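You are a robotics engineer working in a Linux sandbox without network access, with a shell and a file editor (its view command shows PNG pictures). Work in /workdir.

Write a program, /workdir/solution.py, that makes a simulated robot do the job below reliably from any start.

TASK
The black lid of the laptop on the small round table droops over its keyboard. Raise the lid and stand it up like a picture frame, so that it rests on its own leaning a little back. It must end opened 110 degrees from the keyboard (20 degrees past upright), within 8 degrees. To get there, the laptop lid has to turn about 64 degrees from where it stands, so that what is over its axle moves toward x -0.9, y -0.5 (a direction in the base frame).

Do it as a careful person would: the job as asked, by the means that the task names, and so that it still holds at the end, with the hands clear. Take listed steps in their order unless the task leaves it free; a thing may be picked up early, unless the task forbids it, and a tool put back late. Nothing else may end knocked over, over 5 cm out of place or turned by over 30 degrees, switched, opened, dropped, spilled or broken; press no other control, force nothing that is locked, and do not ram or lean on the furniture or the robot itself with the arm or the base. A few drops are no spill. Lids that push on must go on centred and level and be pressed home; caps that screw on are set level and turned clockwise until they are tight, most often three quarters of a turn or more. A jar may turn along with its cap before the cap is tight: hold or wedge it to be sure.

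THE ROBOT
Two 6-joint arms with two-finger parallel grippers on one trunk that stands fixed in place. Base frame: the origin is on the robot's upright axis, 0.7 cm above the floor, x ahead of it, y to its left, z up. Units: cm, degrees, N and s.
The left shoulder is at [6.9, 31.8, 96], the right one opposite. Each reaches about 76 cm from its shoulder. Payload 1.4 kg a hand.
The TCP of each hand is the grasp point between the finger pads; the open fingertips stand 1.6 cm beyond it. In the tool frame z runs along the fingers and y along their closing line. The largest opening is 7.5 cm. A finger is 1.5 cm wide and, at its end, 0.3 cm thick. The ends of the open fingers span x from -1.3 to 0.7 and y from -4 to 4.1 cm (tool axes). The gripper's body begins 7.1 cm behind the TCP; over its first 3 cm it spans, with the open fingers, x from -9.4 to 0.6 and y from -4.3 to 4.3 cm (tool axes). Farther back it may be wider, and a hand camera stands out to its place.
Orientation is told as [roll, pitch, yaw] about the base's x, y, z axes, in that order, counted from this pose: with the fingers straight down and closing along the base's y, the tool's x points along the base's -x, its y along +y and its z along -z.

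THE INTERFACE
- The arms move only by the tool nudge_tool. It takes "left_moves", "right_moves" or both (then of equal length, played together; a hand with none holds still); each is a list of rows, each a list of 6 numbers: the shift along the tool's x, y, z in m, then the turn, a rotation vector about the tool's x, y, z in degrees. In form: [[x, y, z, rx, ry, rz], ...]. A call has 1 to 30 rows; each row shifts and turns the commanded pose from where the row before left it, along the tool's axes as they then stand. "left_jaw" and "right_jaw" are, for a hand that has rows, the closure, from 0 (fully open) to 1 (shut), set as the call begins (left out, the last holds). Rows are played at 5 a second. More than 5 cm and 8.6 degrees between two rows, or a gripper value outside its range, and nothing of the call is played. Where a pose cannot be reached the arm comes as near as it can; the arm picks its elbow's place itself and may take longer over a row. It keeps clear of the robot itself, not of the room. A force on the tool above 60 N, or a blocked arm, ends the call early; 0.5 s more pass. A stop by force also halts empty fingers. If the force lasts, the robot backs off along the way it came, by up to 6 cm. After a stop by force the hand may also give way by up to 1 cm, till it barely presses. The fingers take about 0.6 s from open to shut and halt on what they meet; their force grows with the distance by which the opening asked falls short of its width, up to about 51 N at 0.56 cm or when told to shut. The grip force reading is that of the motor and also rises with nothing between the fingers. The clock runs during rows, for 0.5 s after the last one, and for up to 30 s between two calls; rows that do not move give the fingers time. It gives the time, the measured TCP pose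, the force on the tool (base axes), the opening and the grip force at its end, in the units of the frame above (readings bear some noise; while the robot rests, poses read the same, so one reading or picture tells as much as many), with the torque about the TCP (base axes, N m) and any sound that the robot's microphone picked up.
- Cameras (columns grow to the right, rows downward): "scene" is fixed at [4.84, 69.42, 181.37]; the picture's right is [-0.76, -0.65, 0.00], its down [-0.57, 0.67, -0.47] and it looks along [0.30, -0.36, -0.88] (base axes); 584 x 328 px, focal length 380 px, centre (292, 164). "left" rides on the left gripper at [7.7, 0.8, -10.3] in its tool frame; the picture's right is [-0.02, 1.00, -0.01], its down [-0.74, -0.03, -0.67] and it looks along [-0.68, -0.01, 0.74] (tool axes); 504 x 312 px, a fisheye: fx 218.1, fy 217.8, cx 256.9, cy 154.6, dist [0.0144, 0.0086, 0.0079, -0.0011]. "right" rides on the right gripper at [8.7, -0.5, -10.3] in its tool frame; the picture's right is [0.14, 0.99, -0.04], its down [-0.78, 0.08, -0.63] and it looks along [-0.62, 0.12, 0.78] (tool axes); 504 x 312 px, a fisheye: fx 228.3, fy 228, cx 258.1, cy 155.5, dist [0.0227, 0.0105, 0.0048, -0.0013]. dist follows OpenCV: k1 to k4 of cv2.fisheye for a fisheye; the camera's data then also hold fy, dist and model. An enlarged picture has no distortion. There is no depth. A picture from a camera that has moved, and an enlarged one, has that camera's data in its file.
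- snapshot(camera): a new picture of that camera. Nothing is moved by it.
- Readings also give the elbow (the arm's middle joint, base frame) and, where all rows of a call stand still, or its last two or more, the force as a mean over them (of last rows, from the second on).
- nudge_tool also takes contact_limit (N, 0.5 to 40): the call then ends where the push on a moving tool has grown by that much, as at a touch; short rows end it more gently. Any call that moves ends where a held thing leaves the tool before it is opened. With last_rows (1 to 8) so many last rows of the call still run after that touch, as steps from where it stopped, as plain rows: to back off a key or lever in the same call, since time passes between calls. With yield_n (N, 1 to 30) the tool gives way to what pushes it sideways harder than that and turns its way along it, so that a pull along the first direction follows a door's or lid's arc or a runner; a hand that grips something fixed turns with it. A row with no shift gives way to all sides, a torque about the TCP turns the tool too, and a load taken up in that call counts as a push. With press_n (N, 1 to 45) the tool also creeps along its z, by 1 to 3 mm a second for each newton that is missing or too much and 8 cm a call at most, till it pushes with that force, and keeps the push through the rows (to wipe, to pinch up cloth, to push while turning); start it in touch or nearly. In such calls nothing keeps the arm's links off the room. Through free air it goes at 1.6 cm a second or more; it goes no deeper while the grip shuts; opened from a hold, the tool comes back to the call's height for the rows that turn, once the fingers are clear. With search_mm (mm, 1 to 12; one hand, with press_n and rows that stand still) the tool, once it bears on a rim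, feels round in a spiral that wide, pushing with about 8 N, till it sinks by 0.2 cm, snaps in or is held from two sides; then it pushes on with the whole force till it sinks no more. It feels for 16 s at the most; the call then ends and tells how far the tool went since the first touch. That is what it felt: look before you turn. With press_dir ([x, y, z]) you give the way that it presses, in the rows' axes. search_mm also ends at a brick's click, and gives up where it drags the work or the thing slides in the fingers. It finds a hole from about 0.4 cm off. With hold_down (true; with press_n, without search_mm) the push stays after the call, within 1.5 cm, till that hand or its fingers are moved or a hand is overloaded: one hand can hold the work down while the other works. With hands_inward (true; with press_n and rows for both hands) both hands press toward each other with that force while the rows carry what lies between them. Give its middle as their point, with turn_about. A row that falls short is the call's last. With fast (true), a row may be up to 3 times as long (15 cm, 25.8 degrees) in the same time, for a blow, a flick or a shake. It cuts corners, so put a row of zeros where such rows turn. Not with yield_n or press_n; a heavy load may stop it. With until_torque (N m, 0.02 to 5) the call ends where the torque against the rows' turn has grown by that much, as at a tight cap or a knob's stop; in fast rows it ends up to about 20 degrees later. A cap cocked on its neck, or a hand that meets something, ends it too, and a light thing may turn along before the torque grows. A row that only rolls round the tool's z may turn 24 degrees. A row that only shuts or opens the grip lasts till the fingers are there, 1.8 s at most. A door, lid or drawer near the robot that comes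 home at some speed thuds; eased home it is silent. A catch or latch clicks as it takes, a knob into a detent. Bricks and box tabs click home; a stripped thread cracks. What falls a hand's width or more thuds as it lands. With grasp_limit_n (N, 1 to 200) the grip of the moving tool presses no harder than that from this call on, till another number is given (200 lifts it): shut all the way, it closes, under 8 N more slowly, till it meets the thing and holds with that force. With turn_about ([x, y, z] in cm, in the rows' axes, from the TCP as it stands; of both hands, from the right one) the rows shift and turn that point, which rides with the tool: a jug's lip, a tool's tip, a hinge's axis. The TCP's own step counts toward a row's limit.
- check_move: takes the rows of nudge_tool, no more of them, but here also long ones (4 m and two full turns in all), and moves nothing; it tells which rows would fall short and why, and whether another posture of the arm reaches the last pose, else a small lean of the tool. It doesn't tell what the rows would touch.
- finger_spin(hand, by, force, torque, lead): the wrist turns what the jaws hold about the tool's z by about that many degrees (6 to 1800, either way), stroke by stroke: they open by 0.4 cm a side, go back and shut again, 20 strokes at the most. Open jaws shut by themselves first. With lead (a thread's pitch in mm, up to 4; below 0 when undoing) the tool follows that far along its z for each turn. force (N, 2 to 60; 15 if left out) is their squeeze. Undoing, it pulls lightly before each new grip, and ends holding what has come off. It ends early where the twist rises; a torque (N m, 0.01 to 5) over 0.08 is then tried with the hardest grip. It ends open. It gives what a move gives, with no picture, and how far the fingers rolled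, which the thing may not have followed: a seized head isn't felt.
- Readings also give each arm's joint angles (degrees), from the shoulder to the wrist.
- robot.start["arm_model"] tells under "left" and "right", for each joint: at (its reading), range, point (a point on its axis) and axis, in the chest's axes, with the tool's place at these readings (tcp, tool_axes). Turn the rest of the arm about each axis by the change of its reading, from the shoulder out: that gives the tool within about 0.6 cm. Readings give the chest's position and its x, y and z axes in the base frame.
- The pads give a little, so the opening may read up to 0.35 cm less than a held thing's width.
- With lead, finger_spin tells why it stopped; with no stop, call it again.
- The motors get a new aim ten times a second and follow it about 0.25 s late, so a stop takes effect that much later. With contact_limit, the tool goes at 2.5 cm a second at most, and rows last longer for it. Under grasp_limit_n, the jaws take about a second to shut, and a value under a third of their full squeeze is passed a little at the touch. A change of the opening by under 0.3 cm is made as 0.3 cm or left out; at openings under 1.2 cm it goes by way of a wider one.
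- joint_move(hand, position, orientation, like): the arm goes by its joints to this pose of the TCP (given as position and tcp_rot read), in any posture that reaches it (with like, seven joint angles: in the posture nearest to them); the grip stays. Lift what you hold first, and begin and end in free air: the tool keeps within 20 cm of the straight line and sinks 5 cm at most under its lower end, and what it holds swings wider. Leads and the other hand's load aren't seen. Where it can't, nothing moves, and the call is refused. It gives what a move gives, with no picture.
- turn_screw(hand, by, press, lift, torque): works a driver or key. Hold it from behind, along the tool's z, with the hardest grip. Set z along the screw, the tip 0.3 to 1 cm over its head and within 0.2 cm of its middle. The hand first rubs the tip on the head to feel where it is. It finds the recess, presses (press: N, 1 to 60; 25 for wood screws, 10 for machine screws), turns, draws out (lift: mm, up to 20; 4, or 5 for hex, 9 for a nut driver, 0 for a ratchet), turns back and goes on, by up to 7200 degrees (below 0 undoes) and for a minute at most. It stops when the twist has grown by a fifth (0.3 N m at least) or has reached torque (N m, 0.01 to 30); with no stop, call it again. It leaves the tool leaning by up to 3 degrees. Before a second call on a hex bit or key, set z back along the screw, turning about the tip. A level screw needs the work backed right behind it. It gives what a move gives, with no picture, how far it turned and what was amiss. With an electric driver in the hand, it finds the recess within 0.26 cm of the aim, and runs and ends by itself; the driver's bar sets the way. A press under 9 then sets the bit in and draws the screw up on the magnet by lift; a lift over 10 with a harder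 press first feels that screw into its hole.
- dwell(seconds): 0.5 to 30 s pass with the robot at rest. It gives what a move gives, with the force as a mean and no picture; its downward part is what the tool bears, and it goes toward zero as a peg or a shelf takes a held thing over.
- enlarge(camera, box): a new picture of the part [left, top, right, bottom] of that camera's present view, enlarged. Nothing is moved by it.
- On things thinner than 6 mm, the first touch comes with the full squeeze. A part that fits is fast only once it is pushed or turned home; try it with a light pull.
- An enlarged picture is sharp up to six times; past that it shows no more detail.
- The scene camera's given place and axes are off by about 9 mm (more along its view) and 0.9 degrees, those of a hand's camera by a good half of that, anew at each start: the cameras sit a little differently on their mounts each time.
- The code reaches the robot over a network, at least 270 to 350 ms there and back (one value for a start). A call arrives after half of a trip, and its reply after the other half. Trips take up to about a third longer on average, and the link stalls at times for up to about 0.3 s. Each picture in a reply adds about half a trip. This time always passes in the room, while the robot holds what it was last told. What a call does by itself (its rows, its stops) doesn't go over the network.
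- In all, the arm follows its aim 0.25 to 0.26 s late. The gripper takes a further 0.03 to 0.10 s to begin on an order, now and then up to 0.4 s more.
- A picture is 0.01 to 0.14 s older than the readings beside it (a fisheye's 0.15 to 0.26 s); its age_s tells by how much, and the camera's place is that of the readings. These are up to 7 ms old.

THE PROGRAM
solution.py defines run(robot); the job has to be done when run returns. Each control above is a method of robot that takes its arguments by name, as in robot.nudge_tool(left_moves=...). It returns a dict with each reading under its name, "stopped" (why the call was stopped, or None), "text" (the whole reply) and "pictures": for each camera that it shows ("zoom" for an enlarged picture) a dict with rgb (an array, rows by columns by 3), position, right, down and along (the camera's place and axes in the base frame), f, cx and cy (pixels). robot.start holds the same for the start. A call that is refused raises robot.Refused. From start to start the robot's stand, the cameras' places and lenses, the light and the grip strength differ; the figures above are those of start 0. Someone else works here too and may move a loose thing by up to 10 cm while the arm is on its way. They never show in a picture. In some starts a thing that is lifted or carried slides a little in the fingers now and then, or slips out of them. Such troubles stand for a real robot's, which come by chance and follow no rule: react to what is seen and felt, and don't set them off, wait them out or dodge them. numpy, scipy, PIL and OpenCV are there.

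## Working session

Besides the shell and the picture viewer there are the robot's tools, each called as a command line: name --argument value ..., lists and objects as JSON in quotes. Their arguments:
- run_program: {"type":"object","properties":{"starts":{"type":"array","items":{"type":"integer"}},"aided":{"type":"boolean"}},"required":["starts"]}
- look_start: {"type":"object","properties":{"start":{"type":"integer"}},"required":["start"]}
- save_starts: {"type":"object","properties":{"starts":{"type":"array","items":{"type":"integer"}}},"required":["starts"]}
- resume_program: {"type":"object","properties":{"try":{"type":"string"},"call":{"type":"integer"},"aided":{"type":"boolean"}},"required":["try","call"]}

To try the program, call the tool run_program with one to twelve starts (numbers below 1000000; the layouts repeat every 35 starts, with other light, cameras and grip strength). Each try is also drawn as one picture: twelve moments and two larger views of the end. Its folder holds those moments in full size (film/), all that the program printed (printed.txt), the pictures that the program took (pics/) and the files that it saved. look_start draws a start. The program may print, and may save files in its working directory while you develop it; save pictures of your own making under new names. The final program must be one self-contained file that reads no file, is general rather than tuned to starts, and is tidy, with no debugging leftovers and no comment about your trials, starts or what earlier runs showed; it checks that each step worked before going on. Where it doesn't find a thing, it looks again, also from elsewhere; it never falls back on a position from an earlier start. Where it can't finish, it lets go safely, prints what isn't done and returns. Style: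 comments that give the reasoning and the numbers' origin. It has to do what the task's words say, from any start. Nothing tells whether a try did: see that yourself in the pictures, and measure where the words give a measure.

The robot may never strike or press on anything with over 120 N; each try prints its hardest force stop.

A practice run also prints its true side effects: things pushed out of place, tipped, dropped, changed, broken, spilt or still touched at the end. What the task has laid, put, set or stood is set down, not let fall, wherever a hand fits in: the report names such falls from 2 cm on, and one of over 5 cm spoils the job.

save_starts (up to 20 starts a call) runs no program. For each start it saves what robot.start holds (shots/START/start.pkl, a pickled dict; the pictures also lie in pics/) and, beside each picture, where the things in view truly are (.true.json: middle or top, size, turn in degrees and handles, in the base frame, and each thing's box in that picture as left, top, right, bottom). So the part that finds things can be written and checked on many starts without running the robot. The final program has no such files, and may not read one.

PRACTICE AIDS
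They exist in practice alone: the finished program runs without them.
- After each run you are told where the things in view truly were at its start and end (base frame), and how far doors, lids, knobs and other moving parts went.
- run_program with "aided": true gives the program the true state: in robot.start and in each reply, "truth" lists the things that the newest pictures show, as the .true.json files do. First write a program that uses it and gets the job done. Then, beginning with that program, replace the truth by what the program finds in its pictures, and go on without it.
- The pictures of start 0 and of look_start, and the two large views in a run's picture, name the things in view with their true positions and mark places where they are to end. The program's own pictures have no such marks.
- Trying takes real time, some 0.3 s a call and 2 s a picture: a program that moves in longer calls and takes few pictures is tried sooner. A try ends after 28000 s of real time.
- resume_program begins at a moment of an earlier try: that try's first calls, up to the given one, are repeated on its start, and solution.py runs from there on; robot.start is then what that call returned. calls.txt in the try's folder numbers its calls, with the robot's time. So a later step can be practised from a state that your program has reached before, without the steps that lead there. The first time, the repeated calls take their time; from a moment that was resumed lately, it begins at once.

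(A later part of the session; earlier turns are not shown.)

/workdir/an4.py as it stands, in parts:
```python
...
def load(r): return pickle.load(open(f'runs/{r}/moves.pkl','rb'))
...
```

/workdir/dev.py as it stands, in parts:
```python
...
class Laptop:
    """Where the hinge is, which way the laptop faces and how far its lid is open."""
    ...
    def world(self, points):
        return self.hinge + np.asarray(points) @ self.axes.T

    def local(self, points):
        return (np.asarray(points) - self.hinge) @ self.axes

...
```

```bash
cd /workdir && cat src/2_see.py
```

```text
# ------------------------------------------------------------------------------------------- seeing

# A usual table height serves to aim the first look only; the fit of the outline finds the true one.
TABLE_RADIUS, USUAL_TABLE_HEIGHT = 31., 74.
SIZE = 520  # pixels a side of a straightened picture
CHANCE = .3  # the share of a wrongly placed outline that clutter may happen to support

# How far a camera may truly be from its data: turn, shift, and the bloom of light parts in pixels.
# The scene camera's figures are the stated ones per axis; a hand's include the play of its arm.
SCENE_DOUBT, HAND_DOUBT = np.repeat([[.5, .6, .3], [2.5, .7, .3]], [3, 3, 1], axis=1)

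Fit = namedtuple('Fit', 'score laptop slips shares')


def colours(picture, points):
    """The picture's colours at a 2-D array of points of the room; NaN where it does not show them."""
    axes = np.array([picture[name] for name in ('right', 'down', 'along')])
    x, y, z = np.moveaxis((points - picture['position']) @ axes.T, -1, 0)
    scale = 1 / np.maximum(z, 1e-3)
    if picture.get('model') == 'fisheye':
        aside = np.arctan2(np.hypot(x, y), z)
        scale = aside * np.polyval([*picture['dist'][::-1], 1], aside ** 2) / (np.hypot(x, y) + 1e-9)
    columns = picture['cx'] - .5 + picture['f'] * scale * x
    rows = picture['cy'] - .5 + picture.get('fy', picture['f']) * scale * y
    return cv2.remap(np.float32(picture['rgb']), np.float32(columns), np.float32(rows), cv2.INTER_LINEAR,
                     borderValue=(np.nan,) * 3)


def find_table(pictures):
    """The middle of the round table within reach: the circle most often orange inside and not outside."""
    x, y = np.mgrid[20:90:2, -70:70:2].reshape(2, -1, 1)
    around = np.radians(np.arange(0, 360, 6))

    def orange(picture, radius):
        ring = np.broadcast_arrays(x + radius * np.cos(around), y + radius * np.sin(around), USUAL_TABLE_HEIGHT)
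        red, _, blue = np.moveaxis(colours(picture, np.stack(ring, -1)), -1, 0)
        return np.maximum((red - blue) / (red + blue + 60), .15)  # up to .15 is grey under a warm light

    steps = [orange(picture, TABLE_RADIUS - 3) - orange(picture, TABLE_RADIUS + 3) for picture in pictures]
    best = np.nansum(np.clip((np.array(steps) - .1) / .15, 0, 1), axis=(0, 2)).argmax()
    return np.r_[x[best], y[best], USUAL_TABLE_HEIGHT]


def box_edges(box):
    """Points 1 cm apart on a box's long edges, short of its rounded corners, and the edges' directions."""
    points, tangents = [], []
    for axis in np.flatnonzero(box[1] - box[0] > 3):
        for corner in ((0, 0), (0, 1), (1, 0), (1, 1)):
            for place in np.arange(box[0, axis] + 1.3, box[1, axis] - 1.2):
                points.append(np.insert(np.delete(box, axis, 1)[corner, (0, 1)], axis, place))
                tangents.append(np.eye(3)[axis])
    return np.array([points, tangents])


LID_EDGES, BASE_EDGES = box_edges(LID), np.hstack([box_edges(BASE), box_edges(KEYS)[:, ::2]])


def edges(angle):
    return np.hstack([LID_EDGES @ lid_axes(angle), BASE_EDGES])


def outline(angle, eye):
    """The edge points that part black from light as seen from the eye, and the way to the light side.

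    The lid, the keys and the sides of the base are black; the deck and the table are light.
    """
    def covered(box, spots, axes=np.eye(3)):
        depths = (box[:, None] - axes @ eye) / ((spots - eye) @ axes.T + 1e-9)
        return depths.min(axis=0).max(axis=1) <= depths.max(axis=0).min(axis=1)

    def black(spots):
        base = covered(BASE, spots) & ~covered(DECK, spots)
        return base | covered(KEYS, spots) | covered(LID, spots, lid_axes(angle))

    points, tangents = edges(angle)
    sides = unit(np.cross(tangents, points - eye))
    a, b, c, d = (black(points + step * sides) for step in (-.5, -.02, .02, .5))
    shown = np.flatnonzero((a == b) & (b != c) & (c == d))  # strips under 0.5 cm are lost in the blur
    return shown, points[shown], (sides * np.where(a, 1, -1)[:, None])[shown]


class View:
    """A picture, straightened about the laptop, in which its outline is sought.

    A slip is the error of the camera's data, in the order of the doubts above. A hand's camera turns
    about the TCP, whose place is known better than its direction.
    """

    def __init__(self, picture, target, pivot, slip, doubt):
        self.position, self.pivot, self.slip, self.doubt = np.array(picture['position']), pivot, slip, doubt
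        along = target - self.position
        right = np.cross(along, UP)
        self.axes = unit(np.array([right, np.cross(along, right), along]))
        self.focal = max(225, 4 * np.linalg.norm(along))  # the cameras resolve about 4 pixels a cm
        y, x = (np.mgrid[:SIZE, :SIZE] - SIZE / 2) / self.focal
        rgb = colours(picture, self.position + np.dstack([x, y, 1 - (x * x + y * y) / 4]) @ self.axes)
        self.rgb = rgb  # LOG(
        self.red, _, blue = np.moveaxis(cv2.GaussianBlur(rgb, (0, 0), .8), -1, 0)
        # Orange counts as light, so that the table stands out from the lid even in its shadow.
        self.light = np.log(np.minimum(self.red + np.maximum(0, self.red - blue - 15), 400) + 20)
        down, right = np.nan_to_num(np.gradient(self.light))
        slope = np.hypot(down, right) + 1e-6
        maps = [np.clip(((right * np.cos(way) + down * np.sin(way)) / slope - .8) / .15, 0, 1)
                * np.clip((slope - .02) / .1, 0, 1) for way in np.arange(16) * np.pi / 8]
        # For each of 16 directions: is there an edge facing that way within two or three pixels?
        self.maps = np.array([cv2.blur(cv2.dilate(cv2.blur(m, (3, 3)), np.ones((3, 3))), (3, 3)) for m in maps])

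    def project(self, points, slip):
        turned = (points - self.pivot - slip[3:6]) @ Rotation.from_rotvec(slip[:3], degrees=True).as_matrix()
        rays = unit((turned + self.pivot - self.position) @ self.axes.T)
        return SIZE / 2 + 2 * self.focal * rays[..., :2] / (1 + rays[..., 2:])

    def draw(self, laptop, slip):
        shown, points, sides = outline(laptop.angle, laptop.local(self.position))
        spots, beside = (self.project(laptop.world(p), slip) for p in (points, points + .1 * sides))
        return shown, spots, unit(beside - spots)

    def scores(self, spots, normals):
        facing = np.round(np.arctan2(normals[:, 1], normals[:, 0]) * 8 / np.pi).astype(int) % 16
        spots = np.clip(spots + .5, 0, SIZE - 1).astype(int)
        return (self.maps[facing, spots[..., 1], spots[..., 0]] - CHANCE).sum(axis=1)

    def guesses(self, near, swing, angles):
        """The three best, distinct placings within 15 cm of the one given and within swing of its yaw."""
        shifts = np.mgrid[-15:15.1:1.2, -15:15.1:1.2, :1].reshape(3, -1).T
        found, best = [], []
        for yaw in near.yaw + np.arange(-swing, swing + 1, 4):
            for angle in angles:
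                laptop = Laptop(near.hinge, yaw, angle)
                shown, _, normals = (values[::2] for values in self.draw(laptop, self.slip))
                spots = self.project(laptop.world(edges(angle)[0, shown]) + shifts[:, None], self.slip)
                scores = self.scores(spots, normals)
                found.append([scores.max(), *(near.hinge + shifts[scores.argmax()]), yaw, angle])
        for guess in np.array(sorted(found, reverse=True))[:, 1:]:
            if len(best) < 3 and all(np.any(np.abs(guess - other) > [4, 4, 4, 9, 13]) for other in best):
                best.append(guess)
        return [Laptop.of(guess) for guess in best]

    def match(self, laptop, slip, reach, roam):
        """The picture's edge within reach (pixels) of each outline point, with a weight for its contrast."""
        shown, spots, normals = self.draw(laptop, slip)
        if roam:  # the camera's turn moves the outline as a whole
            most = self.focal * np.radians(3 * self.doubt[0]) + 6
            shifts = np.mgrid[-most:most:2, -most:most:2].reshape(2, -1).T
            spots += shifts[self.scores(spots + shifts[:, None], normals).argmax()]
        steps = np.arange(-reach - 1.5, reach + 1.6, .25)
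        lines = np.float32(spots[:, None] + steps[:, None] * normals[:, None])
        profiles = (cv2.remap(image, lines, None, cv2.INTER_CUBIC) for image in (self.light, self.red))
        light, red = (np.nan_to_num(profile[:, 8:] - profile[:, :-8]) for profile in profiles)
        # The logarithm picks the right edge but draws it to the dark side, so the last rounds go by red.
        at = (light * np.exp(-.5 * (steps[4:-4] / reach) ** 2) if reach > 3 else red).argmax(axis=1)
        offsets, contrast = steps[4 + at], light[np.arange(len(at)), at]
        weights = np.clip((contrast - .06) / .2, 0, 1) * (np.abs(offsets) < reach)
        return shown, spots + offsets[:, None] * normals, normals, weights

    def misses(self, laptop, slip, match):
        shown, found, normals, _ = match
        spots = self.project(laptop.world(edges(laptop.angle)[0, shown]), slip)
        return np.sum((spots - found) * normals, axis=1) - slip[6]


def settle(views, guess, height, height_doubt):
    """Fit the laptop and the cameras' slips to the edges in all the views, in ever narrower rounds."""
    state = np.concatenate([guess.numbers()] + [view.slip for view in views])
    expected = np.r_[state[:2], height, state[3:]]
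    doubt = np.concatenate([[10, 10, height_doubt, 20, 20]] + [view.doubt for view in views])

    def misses(x):
        return [view.misses(Laptop.of(x), slip, match)
                for view, slip, match in zip(views, x[5:].reshape(-1, 7), matches)]

    def errors(x):
        return np.concatenate([(x - expected) / doubt] + [match[3] * off / (1 + (4 * off / reach) ** 2) ** .3
                                                          for match, off in zip(matches, misses(x))])

    for reach in (8, 6, 4, 2.5, 2):
        matches = [view.match(Laptop.of(state), slip, reach, roam=reach == 8)
                   for view, slip in zip(views, state[5:].reshape(-1, 7))]
        state = least_squares(errors, state, method='lm', ftol=1e-3).x
    support = [match[3] * np.exp(-off ** 2) for match, off in zip(matches, misses(state))]
    return Fit((np.concatenate(support) - CHANCE).sum(), Laptop.of(state), state[5:].reshape(-1, 7),
               [points.mean() for points in support])


def locate(views, near, swing, angles, height_doubt):
    """Each view proposes placings; the one that all the views together support best wins."""
    height = near.hinge[2]
    guesses = [settle([view], guess, height, min(1, height_doubt)).laptop
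               for view in views for guess in view.guesses(near, swing, angles)]
    return max((settle(views, guess, height, height_doubt) for guess in [near] + guesses), key=lambda fit: fit.score)
```

```bash
cd /workdir && ls | head -100; ls -d */ | tail -20; d=$(ls -d */*046* 2>/dev/null | head); echo $d
```

```text
__pycache__
aided.py
an1.py
an2.py
an3.py
an4.py
an5.py
an6.py
an7.py
an8.py
an9.py
batch.py
bench.py
build.py
cal.py
core.py
core_hook.py
core_old.py
core_v3.py
core_v4.py
core_v5.py
dev.py
e1.py
e10.py
e11.py
e12.py
e13.py
e14.py
e15.py
e16.py
e17.py
e18.py
e2.py
e3.py
e4.py
e5.py
e6.py
e7.py
e8.py
e9.py
ed.py
exp1.py
exp2.py
exp3.py
exp4.py
exp5.py
exp6.py
exp7.py
eyes.py
final.py
final_v1.py
geo.py
job.py
job_hook.py
job_old.py
job_ratchet.py
job_v3.py
job_v4.py
job_v5.py
kin.py
lever.py
lib.py
ov.py
photo.py
pics
rect.py
replay.py
rp.py
rs.py
runs
s1.py
s2.py
s3.py
s4.py
s5.py
s6.py
s7.py
s8.py
s9.py
sheet.py
sheet2.py
sheet3.py
shots
sim.py
solution.py
src
src_v1
src_v2_backstop
src_v3_unfold
st10.py
st11.py
st12.py
st13.py
st14.py
st15.py
st16.py
st17.py
st18.py
st19.py
st20.py
__pycache__/
pics/
runs/
shots/
src/
src_v1/
src_v2_backstop/
src_v3_unfold/
start0/
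runs/046_start45 runs/046_start57 runs/046_start58
```

```bash
cd /workdir && grep -n -E "guide|pinched|sight|straddled" runs/046_start58/log.txt | tail -32; grep -n -E "guide|pinched|sight" runs/046_start57/log.txt | tail -14;  grep -n -E "guide|pinched|sight" runs/046_start45/log.txt | tail -14
```

```text
1:sight 48(0 0)0 err [-0.4 -0.4 -0.5 -1.3 -0.7] shares [0.35 0.83 0.83]
2:sight 48(0 0)0 err [ 0.5 -0.1 -1.  -1.4 -0.1] shares [0.31 0.75 0.73]
3:sight 48(0 0)0 err [ 0.4 -0.1 -1.  -0.8 -1.7] shares [0.71 0.73]
27:sight 57(0 0)-3 err [ 0.7  0.  -1.  -0.7  0.6] shares [0.32 0.76 0.82]
28:sight 57(0 0)-3 err [ 0.9  0.1 -1.  -0.4  0.4] shares [0.83 0.83]
30:straddled skew 67 est 59 r 234 w7.5 0.0 F [0. 2. 5.] [ 0. -1. 12.]
42:sight 57(-9 0)0 err [ 0.7 -0.1 -1.  -0.9  0.5] shares [0.33 0.72 0.82]
43:sight 57(-9 0)0 err [ 0.8 -0.1 -1.  -0.5  0.4] shares [0.88 0.84]
45:straddled skew 48 est 56 r 216 w7.5 0.0 F [ 3. -0.  1.] [-5.  0. 14.]
51:sight 56(-12 0)-1 err [ 0.6  0.  -1.  -0.3  0.6] shares [0.4  0.75 0.82]
52:sight 56(-12 0)-1 err [ 0.7 -0.  -1.  -0.2  0.6] shares [0.9  0.86]
54:straddled skew 45 est 56 r 216 w7.5 0.0 F [-1.  4.  1.] [-2. -1. 29.]
60:sight 59(-13 0)-1 err [ 0.9  0.1 -1.  -0.9  0.8] shares [0.33 0.78 0.8 ]
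61:sight 59(-13 0)-1 err [ 0.9  0.2 -1.  -0.6  0.5] shares [0.85 0.81]
63:straddled skew 42 est 58 r 211 w7.5 0.0 F [ 5. -1.  2.] [-4.  0. 29.]
90:sight 109(-14 0)1 err [ 0.7 -0.  -1.  -0.8  1. ] shares [0.24 0.63 0.61]
91:sight 109(-14 0)1 err [ 0.8 -0.2 -1.  -0.8  1.4] shares [0.22 0.62]
92:straddled skew 2 est 111 r 217 w7.5 0.0 F [ 5. -3.  3.] [2. 1. 1.]
93:pinched  w0.5 0.0 F [-3.  3. -0.] [ 2. -0.  1.]
94:guide l0 -0 l1 -0 l2 -1 l3 -4 l4 3 l5 -0 lag 3 w0.5 0.0 F [-5.  3. -1.] [ 1. -0.  0.]
95:guide l0 -1 l1 -0 l2 -1 l3 -3 l4 3 l5 0 lag 2 w0.5 0.0 F [-8.  7. -3.] [1. 0. 1.]
96:guide l0 -1 l1 -0 l2 -1 l3 -3 l4 3 l5 0 lag 3 w0.5 0.0 F [-4.  3. -2.] [2. 0. 2.]
97:guide l0 -1 l1 -0 l2 -1 l3 -3 l4 2 l5 0 lag 2 w0.5 0.0 F [-7.  4. -3.] [2. 0. 1.]
98:guide l0 -1 l1 -0 l2 -1 l3 -3 l4 2 l5 0 lag 2 w0.5 0.0 F [-11.   9.  -4.] [1. 0. 0.]
99:guide l0 -1 l1 -0 l2 -2 l3 -3 l4 2 l5 1 lag 3 w0.5 0.0 F [-8.  5. -3.] [ 2. -0.  1.]
101:sight 109(-4 -1)-2 err [ 0.7 -0.2 -1.  -0.9  0.7] shares [0.3  0.63 0.54]
102:sight 109(-4 -1)-2 err [ 0.7 -0.2 -1.  -1.   0.7] shares [0.27 0.63]
103:straddled skew 2 est 111 r 212 w7.5 0.0 F [ 5. -3.  1.] [-3. -0. -2.]
104:pinched  w0.5 0.0 F [-2.  2.  0.] [-3. -0. -2.]
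105:guide l0 -1 l1 0 l2 -1 l3 -3 l4 3 l5 0 lag 1 w0.5 0.0 F [-6.  4. -1.] [-3. -0. -1.]
107:sight 108(-4 -1)-3 err [ 0.7 -0.2 -1.  -0.6  0.7] shares [0.26 0.63 0.58]
79:pinched  w0.5 0.0 F [-1.  2.  0.] [ 2. -1.  2.]
80:guide l0 -1 l1 0 l2 -1 l3 -3 l4 4 l5 -2 lag 2 w0.5 0.0 F [-5.  3. -1.] [ 3. -1.  2.]
81:guide l0 -1 l1 0 l2 -2 l3 -2 l4 3 l5 -3 lag 3 w0.5 0.0 F [-6.  6. -2.] [ 2. -1.  2.]
82:guide l0 -1 l1 0 l2 -1 l3 -2 l4 2 l5 -4 lag 4 w0.5 0.0 F [-5.  2.  1.] [ 2. -1.  2.]
83:guide l0 -0 l1 0 l2 -2 l3 -2 l4 2 l5 -4 lag 6 w0.5 0.0 F [-9. 13. -4.] [ 1. -0.  1.]
84:guide l0 0 l1 0 l2 -2 l3 -2 l4 2 l5 -5 lag 6 w0.5 0.0 F [-6.  6. -2.] [ 2. -1.  3.]
85:guide l0 0 l1 0 l2 -2 l3 -3 l4 2 l5 -5 lag 6 w0.5 0.0 F [-11.  13.  -4.] [ 1. -1.  3.]
86:guide l0 0 l1 -0 l2 -1 l3 -4 l4 2 l5 -5 lag 6 w0.5 0.0 F [-8.  7. -2.] [ 2. -1.  2.]
87:guide l0 0 l1 -1 l2 -0 l3 -6 l4 2 l5 -5 lag 4 w0.5 0.0 F [-4.  2. -0.] [ 2. -1.  3.]
88:guide l0 0 l1 -1 l2 -0 l3 -6 l4 2 l5 -4 lag 4 w0.5 0.0 F [-0. -1.  2.] [ 2. -1.  1.]
89:guide l0 0 l1 -0 l2 -1 l3 -7 l4 2 l5 -4 lag 5 w0.5 0.0 F [-2. -1.  2.] [ 1. -0.  1.]
90:guide l0 0 l1 -0 l2 -1 l3 -7 l4 2 l5 -4 lag 4 w0.5 0.0 F [-7.  8. -0.] [2. 0. 3.]
91:guide l0 0 l1 -1 l2 -1 l3 -8 l4 2 l5 -4 lag 2 w0.5 0.0 F [-12.  14.  -2.] [ 2. -0.  1.]
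93:sight 107(-3 0)1 err [ 0.1  0.4 -0.2 -0.3 -0.3] shares [0.22 0.61 0.77]
81:pinched  w0.5 0.0 F [-2. -1.  0.] [2. 0. 2.]
82:guide l0 -0 l1 -1 l2 -0 l3 -4 l4 3 l5 0 lag 12 w0.5 0.0 F [-7.  6. -4.] [2. 1. 2.]
83:guide l0 -0 l1 -1 l2 -0 l3 -3 l4 2 l5 1 lag 8 w0.5 0.0 F [-7.  6. -5.] [2. 2. 2.]
84:guide l0 -0 l1 -1 l2 -1 l3 -2 l4 1 l5 1 lag 5 w0.5 0.0 F [-7.  6. -6.] [2. 0. 1.]
85:guide l0 -0 l1 -1 l2 -1 l3 -1 l4 0 l5 1 lag 4 w0.5 0.0 F [-8.  5. -5.] [3. 1. 1.]
86:guide l0 -0 l1 -1 l2 -1 l3 -1 l4 0 l5 1 lag 2 w0.5 0.0 F [-11.   9.  -6.] [2. 1. 1.]
87:guide l0 -0 l1 -1 l2 -0 l3 -1 l4 -0 l5 1 lag 5 w0.5 0.0 F [-7.  5. -6.] [3. 1. 2.]
88:guide l0 -0 l1 -1 l2 0 l3 -0 l4 -0 l5 1 lag 6 w0.5 0.0 F [ 0. -0. -2.] [3. 1. 2.]
89:guide l0 0 l1 -1 l2 1 l3 -0 l4 -1 l5 1 lag 5 w0.5 0.0 F [-5.  3. -3.] [2. 0. 2.]
90:guide l0 0 l1 -1 l2 1 l3 0 l4 -1 l5 1 lag 5 w0.5 0.0 F [-5.  4. -3.] [2. 1. 2.]
91:guide l0 0 l1 -1 l2 1 l3 1 l4 -1 l5 2 lag 5 w0.5 0.0 F [ 4. -4. -2.] [2. 0. 2.]
92:guide l0 0 l1 -1 l2 0 l3 2 l4 -1 l5 2 lag 6 w0.5 0.0 F [ 6. -5.  1.] [3. 1. 1.]
93:guide l0 0 l1 -1 l2 0 l3 3 l4 -1 l5 2 lag 4 w0.5 0.0 F [ 1. -1. -1.] [3. 0. 2.]
95:sight 106(-3 -1)-1 err [ 0.1 -0.6 -0.2  0.1  0.3] shares [0.67 0.62 0.76]
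```

```bash
cd /workdir && ls runs/046_start58 runs/046_start58/film; cat runs/046_start58/printed.txt; cat lib.py | head -40
```

```text
runs/046_start58:
calls.txt
data.pkl
film
film.png
log.txt
moves.pkl
pics
printed.txt
solution.py

runs/046_start58/film:
00_0s.png
01_35s.png
02_58s.png
03_92s.png
04_129s.png
05_175s.png
06_200s.png
07_271s.png
08_357s.png
09_436s.png
10_458s.png
11_486s.png
A step was halted: stopped in row 7 (right hand): the force on the tool passed its limit at 102 N (the readings are from after the stop); the commanded pose is now the measured one
Done: the lid stands at 109 degrees.
T29 48(0 0)0|W 48(0 0)0|57(0 0)-3|D-2 57(-9 0)0|D-4 56(-12 0)-1|P 56(-12 0)-1|59(-13 0)-1|P 59(-13 0)-1|109(-14 0)1|G 109(-14 0)1|109(-4 -1)-2|G 109(-4 -1)-2|108(-4 -1)-3| err 0.9 0.2 1.0 1.4 1.7 sh 0.62 cpu 72
import numpy as np,pickle
from scipy.spatial.transform import Rotation as Rot
from scipy.optimize import least_squares
np.set_printoptions(precision=2,suppress=True,linewidth=200)
J=[0,1,3,4,5,6]
R0=np.diag([-1.,1,-1])
def rot(axis,a):
    x,y,z=axis; K=np.array([[0,-z,y],[z,0,-x],[-y,x,0]])
    return np.eye(3)+np.sin(a)*K+(1-np.cos(a))*K@K
def rpy2R(a): return Rot.from_euler('xyz',a,degrees=True).as_matrix()@R0
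def rv(R): return np.degrees(Rot.from_matrix(R).as_rotvec())
class Arm:
    def __init__(s,robot,side):
        start=robot.start; s.robot=robot; s.side=side
        m=start['arm_model'][side]; c=np.array(start['chest position']); A=np.array(start['chest axes']).T
        s.at=np.array(m['at'])[J]; s.rng=np.array(m['range'])[J]
        s.pt=np.array(m['point'])[J]@A.T+c; s.ax=np.array(m['axis'])[J]@A.T
        s.ax/=np.linalg.norm(s.ax,axis=1)[:,None]
        s.tcp=A@np.array(m['tcp'])+c; s.R=Rot.from_matrix(A@np.array(m['tool_axes']).T).as_matrix()
        s.q=s.at.copy(); s.cp,s.cR=s.fk(s.q)[:2]; s.last=start
    def fk(s,q):
        R=np.eye(3);t=np.zeros(3);P=[];X=[]
        for i in range(6):
            P.append(R@s.pt[i]+t);X.append(R@s.ax[i])
            r=rot(s.ax[i],np.radians(q[i]-s.at[i]))
            t=t+R@(s.pt[i]-r@s.pt[i]);R=R@r
        return R@s.tcp+t,R@s.R,np.array(P),np.array(X)
    def ik(s,p,R,q0,wr=0.3):
        def f(q):
            a,B=s.fk(q)[:2]; return np.r_[a-p,wr*rv(R.T@B),0.001*(q-q0)]
        lo=s.rng[:,0]+3;hi=s.rng[:,1]-3; lo[2]=22
        r=least_squares(f,np.clip(q0,lo+.1,hi-.1),bounds=(lo,hi)); return r.x,np.linalg.norm(r.fun[:3]),np.linalg.norm(r.fun[3:6])/wr
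    def rows(s,qs,ds=3.,da=6.):
        rows=[];q=s.q;p,R=s.cp,s.cR
        for q1 in qs:
            n=1
            while True:
                ps=[s.fk(q+(q1-q)*k/n)[:2] for k in range(n+1)]
                if all(np.linalg.norm(a[0]-b[0])<=ds and np.linalg.norm(rv(a[1].T@b[1]))<=da for a,b in zip(ps,ps[1:])):break
                n+=1
```

```bash
cd /workdir && cat > an10.py <<'EOF'
import pickle,glob,numpy as np,sys
np.set_printoptions(precision=1,suppress=True,linewidth=200)
for d in sorted(glob.glob('runs/0[3-9]*_start*')):
    if len(sys.argv)>1 and d.split('/')[1]<sys.argv[1]: continue
    try: data=pickle.load(open(d+'/data.pkl','rb'))
    except Exception: continue
    if not data or not isinstance(data[0],dict) or 'things' not in data[0]: continue
    def get(x):
        o={}
        for t in x['things']:
            for e in (t if isinstance(t,list) else (t or {}).get('things',[])):
                o[e['name']]=e
        return o
    try: a,b=get(data[0]),get(data[-1])
    except Exception as e: print(d,'ERR',e,str(data[0]['things'])[:600]);break
    out=[]
    for n in a:
        if n in b:
            k='middle' if 'middle' in a[n] else 'top'
            try: m=np.linalg.norm(np.subtract(a[n][k],b[n][k]))
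            except Exception: continue
            if m>.3 and 'lid' not in n: out.append('%s %.1f'%(n,m))
    print(d,out)
EOF
python an10.py 036 | tail -50
```

```text
runs/036_start0 []
runs/036_start12 []
runs/036_start3 []
runs/036_start9 []
runs/039_start34 []
runs/039_start42 []
runs/039_start44 []
runs/039_start45 []
runs/039_start46 []
runs/039_start51 []
runs/039_start53 []
runs/039_start54 []
runs/039_start57 []
runs/039_start58 []
runs/039_start68 []
runs/039_start69 []
runs/042_start42 []
runs/042_start45 []
runs/042_start51 []
runs/042_start57 []
runs/042_start68 []
runs/045_start42 []
runs/045_start45 []
runs/045_start57 []
runs/045_start58 []
runs/046_start45 []
runs/046_start57 []
runs/046_start58 []
```

```bash
cd /workdir && python -c "
import pickle
d=pickle.load(open('runs/046_start58/data.pkl','rb'))
print(str(d[0]['things'])[:1500]); print(); print(str(d[-1]['things'][0])[:2500])"
```

```text
[[{'name': 'laptop lid', 'centre': [60.1, -1.8, 83.6], 'handles': [[67.4, -2.7, 91.8]], 'moves': 'turns', 'axis': [-0.12, -0.99, 0.0], 'pivot': [51.2, -15.6, 74.9], 'now': 48.0, 'shut_open': [0.0, 130.0]}, {'name': 'bottle cap', 'centre': [68.7, 19.2, 101.9], 'size': [6.4, 6.4, 5.2], 'yaw': 142.0, 'tilt': 0, 'foot_top_z': [99.3, 104.5]}, {'name': 'water bottle', 'centre': [68.7, 19.2, 87.0], 'size': [8.6, 8.6, 27.2], 'yaw': 142.0, 'tilt': 0, 'foot_top_z': [73.4, 100.6]}, {'name': 'laptop cable plug', 'centre': [59.9, -17.4, 74.2], 'size': [1.1, 0.6, 2.5], 'yaw': 173.0, 'tilt': 90, 'foot_top_z': [73.9, 74.5]}, {'name': 'adapter lead', 'centre': [60.9, -23.4, 73.7], 'corners': [[59.8, -18.6, 74.2], [63.1, -26.6, 72.0], [63.8, -26.5, 71.5], [59.8, -18.6, 74.2]], 'top_z': 74.7}, {'name': 'parts box lid', 'centre': [53.0, 20.0, 78.1], 'size': [8.0, 8.0, 1.1], 'yaw':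 101.0, 'tilt': 0, 'foot_top_z': [77.6, 78.7]}, {'name': 'laptop', 'centre': [64.4, -2.3, 74.2], 'size': [22.8, 1.5, 29.6], 'yaw': 173.0, 'tilt': 90, 'foot_top_z': [73.4, 75.0]}, {'name': 'usb cable', 'centre': [72.3, -11.6, 74.0], 'corners': [[67.2, -25.6, 69.4], [73.7, -21.4, 70.1], [78.9, -1.6, 74.1], [66.3, -0.1, 75.2]], 'top_z': 75.8}], [{'name': 'laptop lid', 'centre': [60.1, -1.8, 83.6], 'handles': [[67.4, -2.7, 91.8]], 'moves': 'turns', 'axis': [-0.12, -0.99, 0.0], 'pivot': [51.2, -15.6, 74.9], 'now': 48.0, 'shut_open': [0.0, 130.0]}, {'name': 'bottle cap', 'centre': [68.7, 19.2, 101.9], 'size': [6.4, 6.4, 5.2],

[{'name': 'laptop lid', 'centre': [45.3, 0.3, 85.4], 'handles': [[41.9, 0.9, 95.8]], 'moves': 'turns', 'axis': [-0.18, -0.98, 0.0], 'pivot': [46.6, -15.0, 74.9], 'now': 108.4, 'shut_open': [0.0, 130.0]}, {'name': 'bottle cap', 'centre': [68.7, 19.2, 101.9], 'size': [6.4, 6.4, 5.2], 'yaw': 142.0, 'tilt': 0, 'foot_top_z': [99.3, 104.5]}, {'name': 'adapter lead', 'centre': [54.9, -23.6, 73.9], 'corners': [[55.0, -18.5, 74.2], [55.4, -27.6, 72.3], [55.9, -27.8, 71.7], [55.0, -18.5, 74.2]], 'top_z': 74.9}, {'name': 'laptop cable plug', 'centre': [55.3, -17.3, 74.2], 'size': [1.1, 0.6, 2.5], 'yaw': 170.0, 'tilt': 90, 'foot_top_z': [73.9, 74.5]}, {'name': 'parts box lid', 'centre': [53.0, 20.0, 78.1], 'size': [8.0, 8.0, 1.1], 'yaw': 101.0, 'tilt': 0, 'foot_top_z': [77.6, 78.7]}, {'name': 'water bottle', 'centre': [68.7, 19.2, 87.0], 'size': [8.6, 8.6, 27.2], 'yaw': 142.0, 'tilt': 0, 'foot_top_z': [73.4, 100.6]}, {'name': 'usb adapter', 'centre': [57.5, -28.1, 70.2], 'size': [1.7, 1.0, 3.9], 'yaw': -1.0, 'tilt': 137, 'foot_top_z': [68.1, 72.2]}]
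```

```bash
cd /workdir && sed -i "s/k='middle' if 'middle' in a\[n\] else 'top'/k='centre'/" an10.py && python an10.py 036 | tail -50
```

```text
runs/036_start0 ['laptop cable plug 3.2']
runs/036_start12 ['laptop cable plug 4.4', 'adapter lead 5.1']
runs/036_start3 ['laptop cable plug 0.6', 'adapter lead 0.7']
runs/036_start9 ['laptop cable plug 2.1', 'adapter lead 1.9']
runs/039_start34 ['adapter lead 2.7', 'laptop cable plug 2.1']
runs/039_start42 ['laptop cable plug 28.8', 'adapter lead 30.0', 'laptop 26.2', 'small parts box 0.9', 'small screwdriver 21.4', 'usb cable 16.9']
runs/039_start44 ['laptop cable plug 2.0', 'adapter lead 3.1']
runs/039_start45 ['adapter lead 40.9', 'laptop 43.9', 'laptop cable plug 41.8']
runs/039_start46 ['laptop cable plug 1.2', 'adapter lead 1.1']
runs/039_start51 ['laptop cable plug 9.0', 'adapter lead 6.8']
runs/039_start53 ['laptop cable plug 4.8', 'adapter lead 5.3']
runs/039_start54 ['laptop cable plug 2.5', 'adapter lead 4.1', 'small screwdriver 1.6']
runs/039_start57 ['laptop cable plug 4.4', 'adapter lead 4.1', 'laptop 5.9']
runs/039_start58 ['laptop cable plug 40.0', 'adapter lead 40.2', 'laptop 42.3', 'usb cable 26.5']
runs/039_start68 ['adapter lead 10.5', 'laptop 7.7', 'small parts box 3.2', 'laptop cable plug 7.2', 'usb adapter 9.8']
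runs/039_start69 ['adapter lead 1.4', 'laptop cable plug 1.7']
runs/042_start42 ['laptop cable plug 3.3', 'adapter lead 4.1']
runs/042_start45 ['adapter lead 41.5', 'laptop 43.0', 'laptop cable plug 41.2']
runs/042_start51 ['laptop cable plug 2.8', 'adapter lead 3.7']
runs/042_start57 ['bottle cap 1.4', 'water bottle 1.4', 'laptop cable plug 0.9', 'adapter lead 0.7', 'laptop 1.6']
runs/042_start68 ['adapter lead 4.3', 'laptop cable plug 3.5', 'usb adapter 5.8']
runs/045_start42 []
runs/045_start45 ['adapter lead 12.0', 'laptop 12.3', 'laptop cable plug 12.1']
runs/045_start57 ['laptop cable plug 11.5', 'adapter lead 11.1']
runs/045_start58 ['laptop cable plug 15.6', 'adapter lead 16.7', 'laptop 13.5']
runs/046_start45 ['adapter lead 4.2', 'laptop cable plug 3.3']
runs/046_start57 ['laptop cable plug 2.8', 'adapter lead 3.5']
runs/046_start58 ['laptop cable plug 4.6', 'adapter lead 6.0']
```

View /workdir/runs/046_start58/film.png

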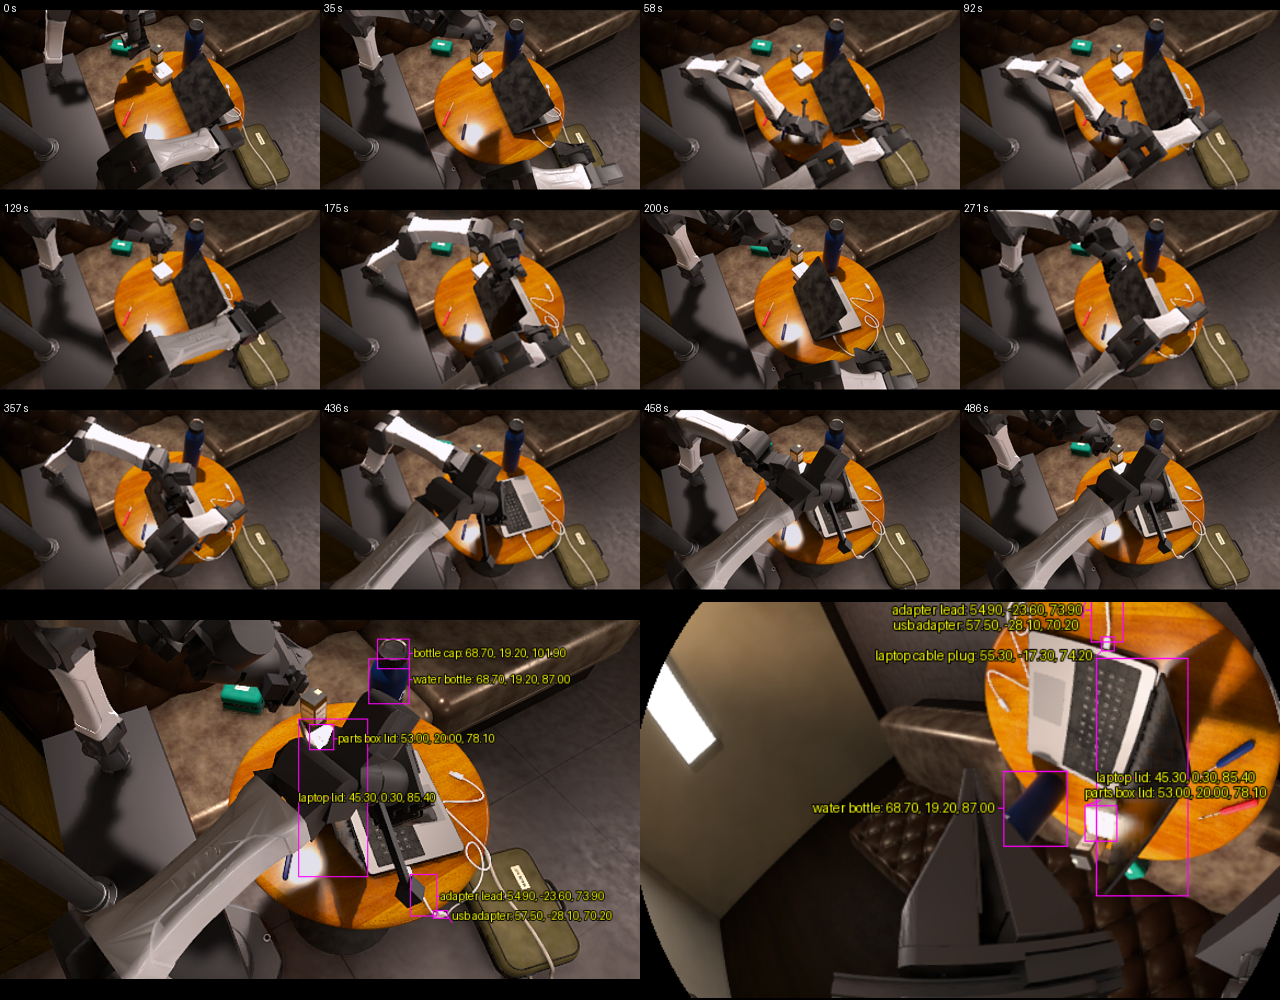

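```bash
cd /workdir && cat > an11.py <<'EOF'
import pickle,glob,numpy as np,sys,dev
np.set_printoptions(precision=1,suppress=True,linewidth=200)
for d in sorted(glob.glob('runs/0[2-9]*_start*')):
    if d.split('/')[1]<sys.argv[1]: continue
    try: data=pickle.load(open(d+'/data.pkl','rb'))
    except Exception: continue
    if not data or not isinstance(data[0],dict) or 'things' not in data[0]: continue
    def get(x):
        o={}
        for t in x['things']:
            for e in (t or []): o[e['name']]=e
        return o
    if data[0]['true'] is None: continue
    H=dev.Laptop.of(data[0]['true']);out=[];first={};far=0
    for x in data:
        g=get(x)
        if x['true'] is None: continue
        L=dev.Laptop.of(x['true']);dd=H.local(L.world(dev.CENTRE))-dev.CENTRE;far=max(far,-dd[0])
        s='%.0f'%dd[0]
        for n,c in (('usb cable','c'),('usb adapter','a')):
            if n in g:
                p=H.local(g[n]['centre']);first.setdefault(n,p);s+=c+'(%.0f %.0f %.0f)'%tuple(p-first[n])
        s=s.replace('-0','0')
        if not out or out[-1]!=s: out.append(s)
    if far>5: print(d[5:],' '.join(out[-5:]))
EOF
python an11.py 025 | tail -40
```

```text
Traceback (most recent call last):
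  File "/workdir/an11.py", line 13, in <module>
    if data[0]['true'] is None: continue
       ~~~~~~~^^^^^^^^
KeyError: 'true'
```

```bash
cd /workdir && sed -i "s/data\[0\]\['true'\] is None/data[0].get('true') is None/" an11.py && python an11.py 025 | tail -40
```

```text
036_start0 -15a(-19 -3 2) -15c(-7 -5 0)a(-19 -3 2) -16c(-7 -5 0)a(-19 -3 2) -16a(-19 -3 2) -2
036_start12 -11c(-1 -2 0)a(-8 -2 3) -11c(-1 -2 0)a(-8 -2 2) -12c(-2 -2 0)a(-9 -2 2) -12a(-9 -2 2) -3
036_start3 0c(1 -1 0)a(0 0 -1) -8c(0 -2 -1)a(-6 -2 1) -12c(-1 -2 -1)a(-9 -3 2) -12a(-9 -3 2) 0
039_start34 -3c(0 -4 -1)a(-7 -3 0) -8c(0 -4 -1)a(-7 -3 1) -13c(-1 -4 -1)a(-11 -2 3) -13a(-11 -2 3) -2
039_start42 0c(0 0 0)a(0 0 0) -20c(-9 -5 0)a(-21 -2 3) -24c(-12 -6 0)a(-26 -1 3) -26c(-14 -7 0)a(-29 0 3) -26c(-15 -7 0)a(-30 1 3)
039_start44 -21c(-8 -6 -1)a(-20 -3 0) -22a(-21 -3 0) -22c(-9 -7 -1)a(-21 -3 0) -23a(-21 -3 0) -1
039_start45 -35c(-24 -2 0)a(-38 6 3) -36c(-24 -2 0)a(-39 6 3) -36c(-24 -2 0)a(-39 7 3) -37c(-24 -2 0)a(-39 7 3) -42c(-24 -1 0)a(-39 8 4)
039_start51 -13c(1 -1 -1)a(-6 -2 -1) -13a(-6 -2 -1) -13c(1 -1 -1)a(-6 -2 -1) -13a(-6 -2 -1) -13c(1 -1 -1)a(-6 -2 -1)
039_start54 -15c(-5 -5 0)a(-14 -3 2) -21a(-19 -3 0) -21c(-8 -8 -1)a(-19 -3 0) -21 -2
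039_start57 -11c(-2 -3 -1)a(-7 -2 2) -11c(-2 -3 -1)a(-6 -2 1) -8c(-1 -3 -1)a(-4 -2 -1) -7c(-1 -3 -1)a(-5 -2 -1) -6c(-1 -3 -1)a(-4 -2 -2)
039_start58 -26c(-13 -8 0)a(-29 0 3) -31c(-22 -10 -1)a(-40 4 0) -27c(-22 -10 -1)a(-36 3 -2) -41c(-25 -9 -1)a(-41 7 0) -40c(-25 -9 -1)a(-41 7 0)
039_start68 -10a(6 4 -1) -10a(6 5 -1) -10a(6 4 -1) -8c(5 5 -13)a(8 6 -1) -8a(8 6 -1)
042_start42 0c(0 0 0)a(0 0 0) 0a(0 0 0) 0c(0 0 0)a(0 0 0) -11a(-11 0 4) -3
042_start45 -28c(-22 -11 0)a(-35 -1 3) -42c(-30 -9 -1)a(-42 3 -2) -42 -42c(-30 -9 -1)a(-42 3 -2) -42
042_start51 -12c(-1 -2 -1)a(-9 -3 0) -12a(-9 -3 0) -12c(-1 -3 -1)a(-9 -3 0) -13 -3
042_start57 -22c(-7 -3 1)a(-20 2 4) 0c(2 -5 -2)a(-2 -1 -1) -1a(-4 -2 -2) -1a(-4 -1 -2) -1a(-3 -1 -1)
042_start68 -1c(1 0 0)a(1 0 0) -11a(-8 -3 0) -11c(-1 -2 -1)a(-8 -3 0) -12a(-8 -3 0) -3a(-5 -2 0)
045_start45 -7a(-6 -1 2) -7c(-1 -2 0)a(-6 -1 2) -12a(-11 -2 3) -12c(-3 -4 0)a(-11 -2 3) -12a(-11 -2 3)
045_start57 -13a(-11 -3 2) -13c(-3 -4 0)a(-11 -3 2) -13a(-11 -3 2) -13c(-3 -4 0)a(-11 -3 2) -13a(-11 -3 2)
045_start58 -17a(-20 -3 0) -17c(-9 -7 -1)a(-20 -3 0) -13a(-18 -3 -1) -13c(-7 -9 -2)a(-18 -3 -1) -13a(-18 -3 -1)
046_start45 -7c(-1 -2 0)a(-6 -1 2) -12a(-10 -2 3) -12c(-3 -3 0)a(-10 -2 3) -13a(-11 -2 3) -3
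046_start57 -8c(-2 -3 -1)a(-7 -2 2) -12a(-10 -3 2) -12c(-3 -4 0)a(-10 -3 2) -14a(-10 -3 2) -3
046_start58 -12c(-3 -4 0)a(-12 -2 3) -13a(-13 -3 2) -13c(-4 -4 -1)a(-13 -3 2) -14a(-13 -3 2) -4a(-8 -3 0)
```

```bash
cd /workdir && for d in runs/045_start42 runs/046_start45 runs/046_start57 runs/046_start58 runs/042_start51 runs/042_start68; do echo $d; grep -E "^(pull|ease|sight)" $d/log.txt | grep -B4 -m1 -E "^sight 1[01][0-9]" | cut -c1-70; done
```

```text
runs/045_start42
pull s 5 T 0 est 107 r 217 f -0 h -0 z -0 w7.5 0.0 F [5. 1. 0.] [6. 5.
pull s 5 T 0 est 110 r 218 f -0 h -0 z -0 w7.5 0.0 F [4. 0. 0.] [7. 5.
ease est 110 w7.5 0.0 F [4. 0. 0.] [6. 4. 2.]
ease est 110 w7.5 0.0 F [ 3. -1.  0.] [7. 5. 2.]
sight 107(0 0)0 err [ 0.3  0.3  0.4 -1.1  1. ] shares [0.67 0.61 0.8 ]
runs/046_start45
pull s 16 T 43 est 104 r 224 f 1 h 2 z -1 w0.6 0.0 F [ 5.  0. 18.] [-4
pull s 5 T 33 est 110 r 224 f 2 h 2 z -2 w0.6 0.0 F [ 7.  2. 15.] [-5.
ease est 110 w0.8 0.0 F [ 4. -3. 14.] [-2. -1. 35.]
ease est 110 w0.9 0.0 F [ 1. -1. 12.] [ 0.  0. 34.]
sight 106(-13 0)3 err [-0.1 -0.5 -0.2  0.4  0.2] shares [0.72 0.57 0.5
runs/046_start57
pull s 6 T 25 est 109 r 211 f -6 h 13 z -0 w0.6 0.0 F [ 8. -2.  6.] [-
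pull s 5 T 23 est 110 r 213 f -5 h 15 z 0 w0.6 0.0 F [ 8. -1.  6.] [-1
ease est 111 w0.6 0.0 F [ 5. -1.  4.] [-1.  1. 35.]
ease est 111 w0.8 0.0 F [ 5. -1.  4.] [ 1.  0. 36.]
sight 107(-14 0)12 err [ 0.3  0.3 -0.2  0.  -0.1] shares [0.25 0.61 0.
runs/046_start58
pull s 7 T 37 est 107 r 222 f 25 h 1 z -1 w0.8 0.0 F [ 5. -1. 22.] [-8
pull s 5 T 29 est 112 r 223 f 26 h 1 z -1 w0.8 0.0 F [ 3.  3. 16.] [-1
ease est 112 w1.0 0.0 F [ 1. -3. 17.] [-2. -1. 33.]
ease est 112 w1.1 0.0 F [-1.  1. 14.] [-4. -1. 33.]
sight 109(-14 0)1 err [ 0.7 -0.  -1.  -0.8  1. ] shares [0.24 0.63 0.6
runs/042_start51
pull s 24 T 39 N 30 est 91 a 0 r 225 f 176 h -113 w2.8 0.0 F [10.  2. 
pull s 21 T 34 N 30 est 97 a -1 r 226 f 175 h -113 w2.0 0.0 F [ 2.  9.
pull s 16 T 29 N 30 est 109 a -1 r 225 f 175 h -114 w0.6 0.0 F [ 2.  2
pull s 9 T 23 N 30 est 114 a -1 r 224 f 175 h -114 w0.6 0.0 F [ 1.  6.
sight 112(-13 -3)8 err [ 0.6 -0.1 -1.  -0.  -0.1  0. ] shares [0.59 0.
runs/042_start68
pull s 23 T 37 N 30 est 95 a -2 r 229 f 164 h -113 w2.8 0.0 F [ 8. -0.
pull s 20 T 37 N 30 est 98 a -2 r 229 f 164 h -113 w2.5 0.0 F [ 2.  8.
pull s 18 T 33 N 30 est 104 a -2 r 230 f 163 h -113 w1.9 0.0 F [ 1.  6
pull s 13 T 27 N 30 est 114 a -2 r 231 f 166 h -112 w0.7 0.0 F [-3.  4
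sight 111(-12 -2)9 err [ 0.7 -0.  -0.5  0.3  1.   0. ] shares [0.63 0.
```

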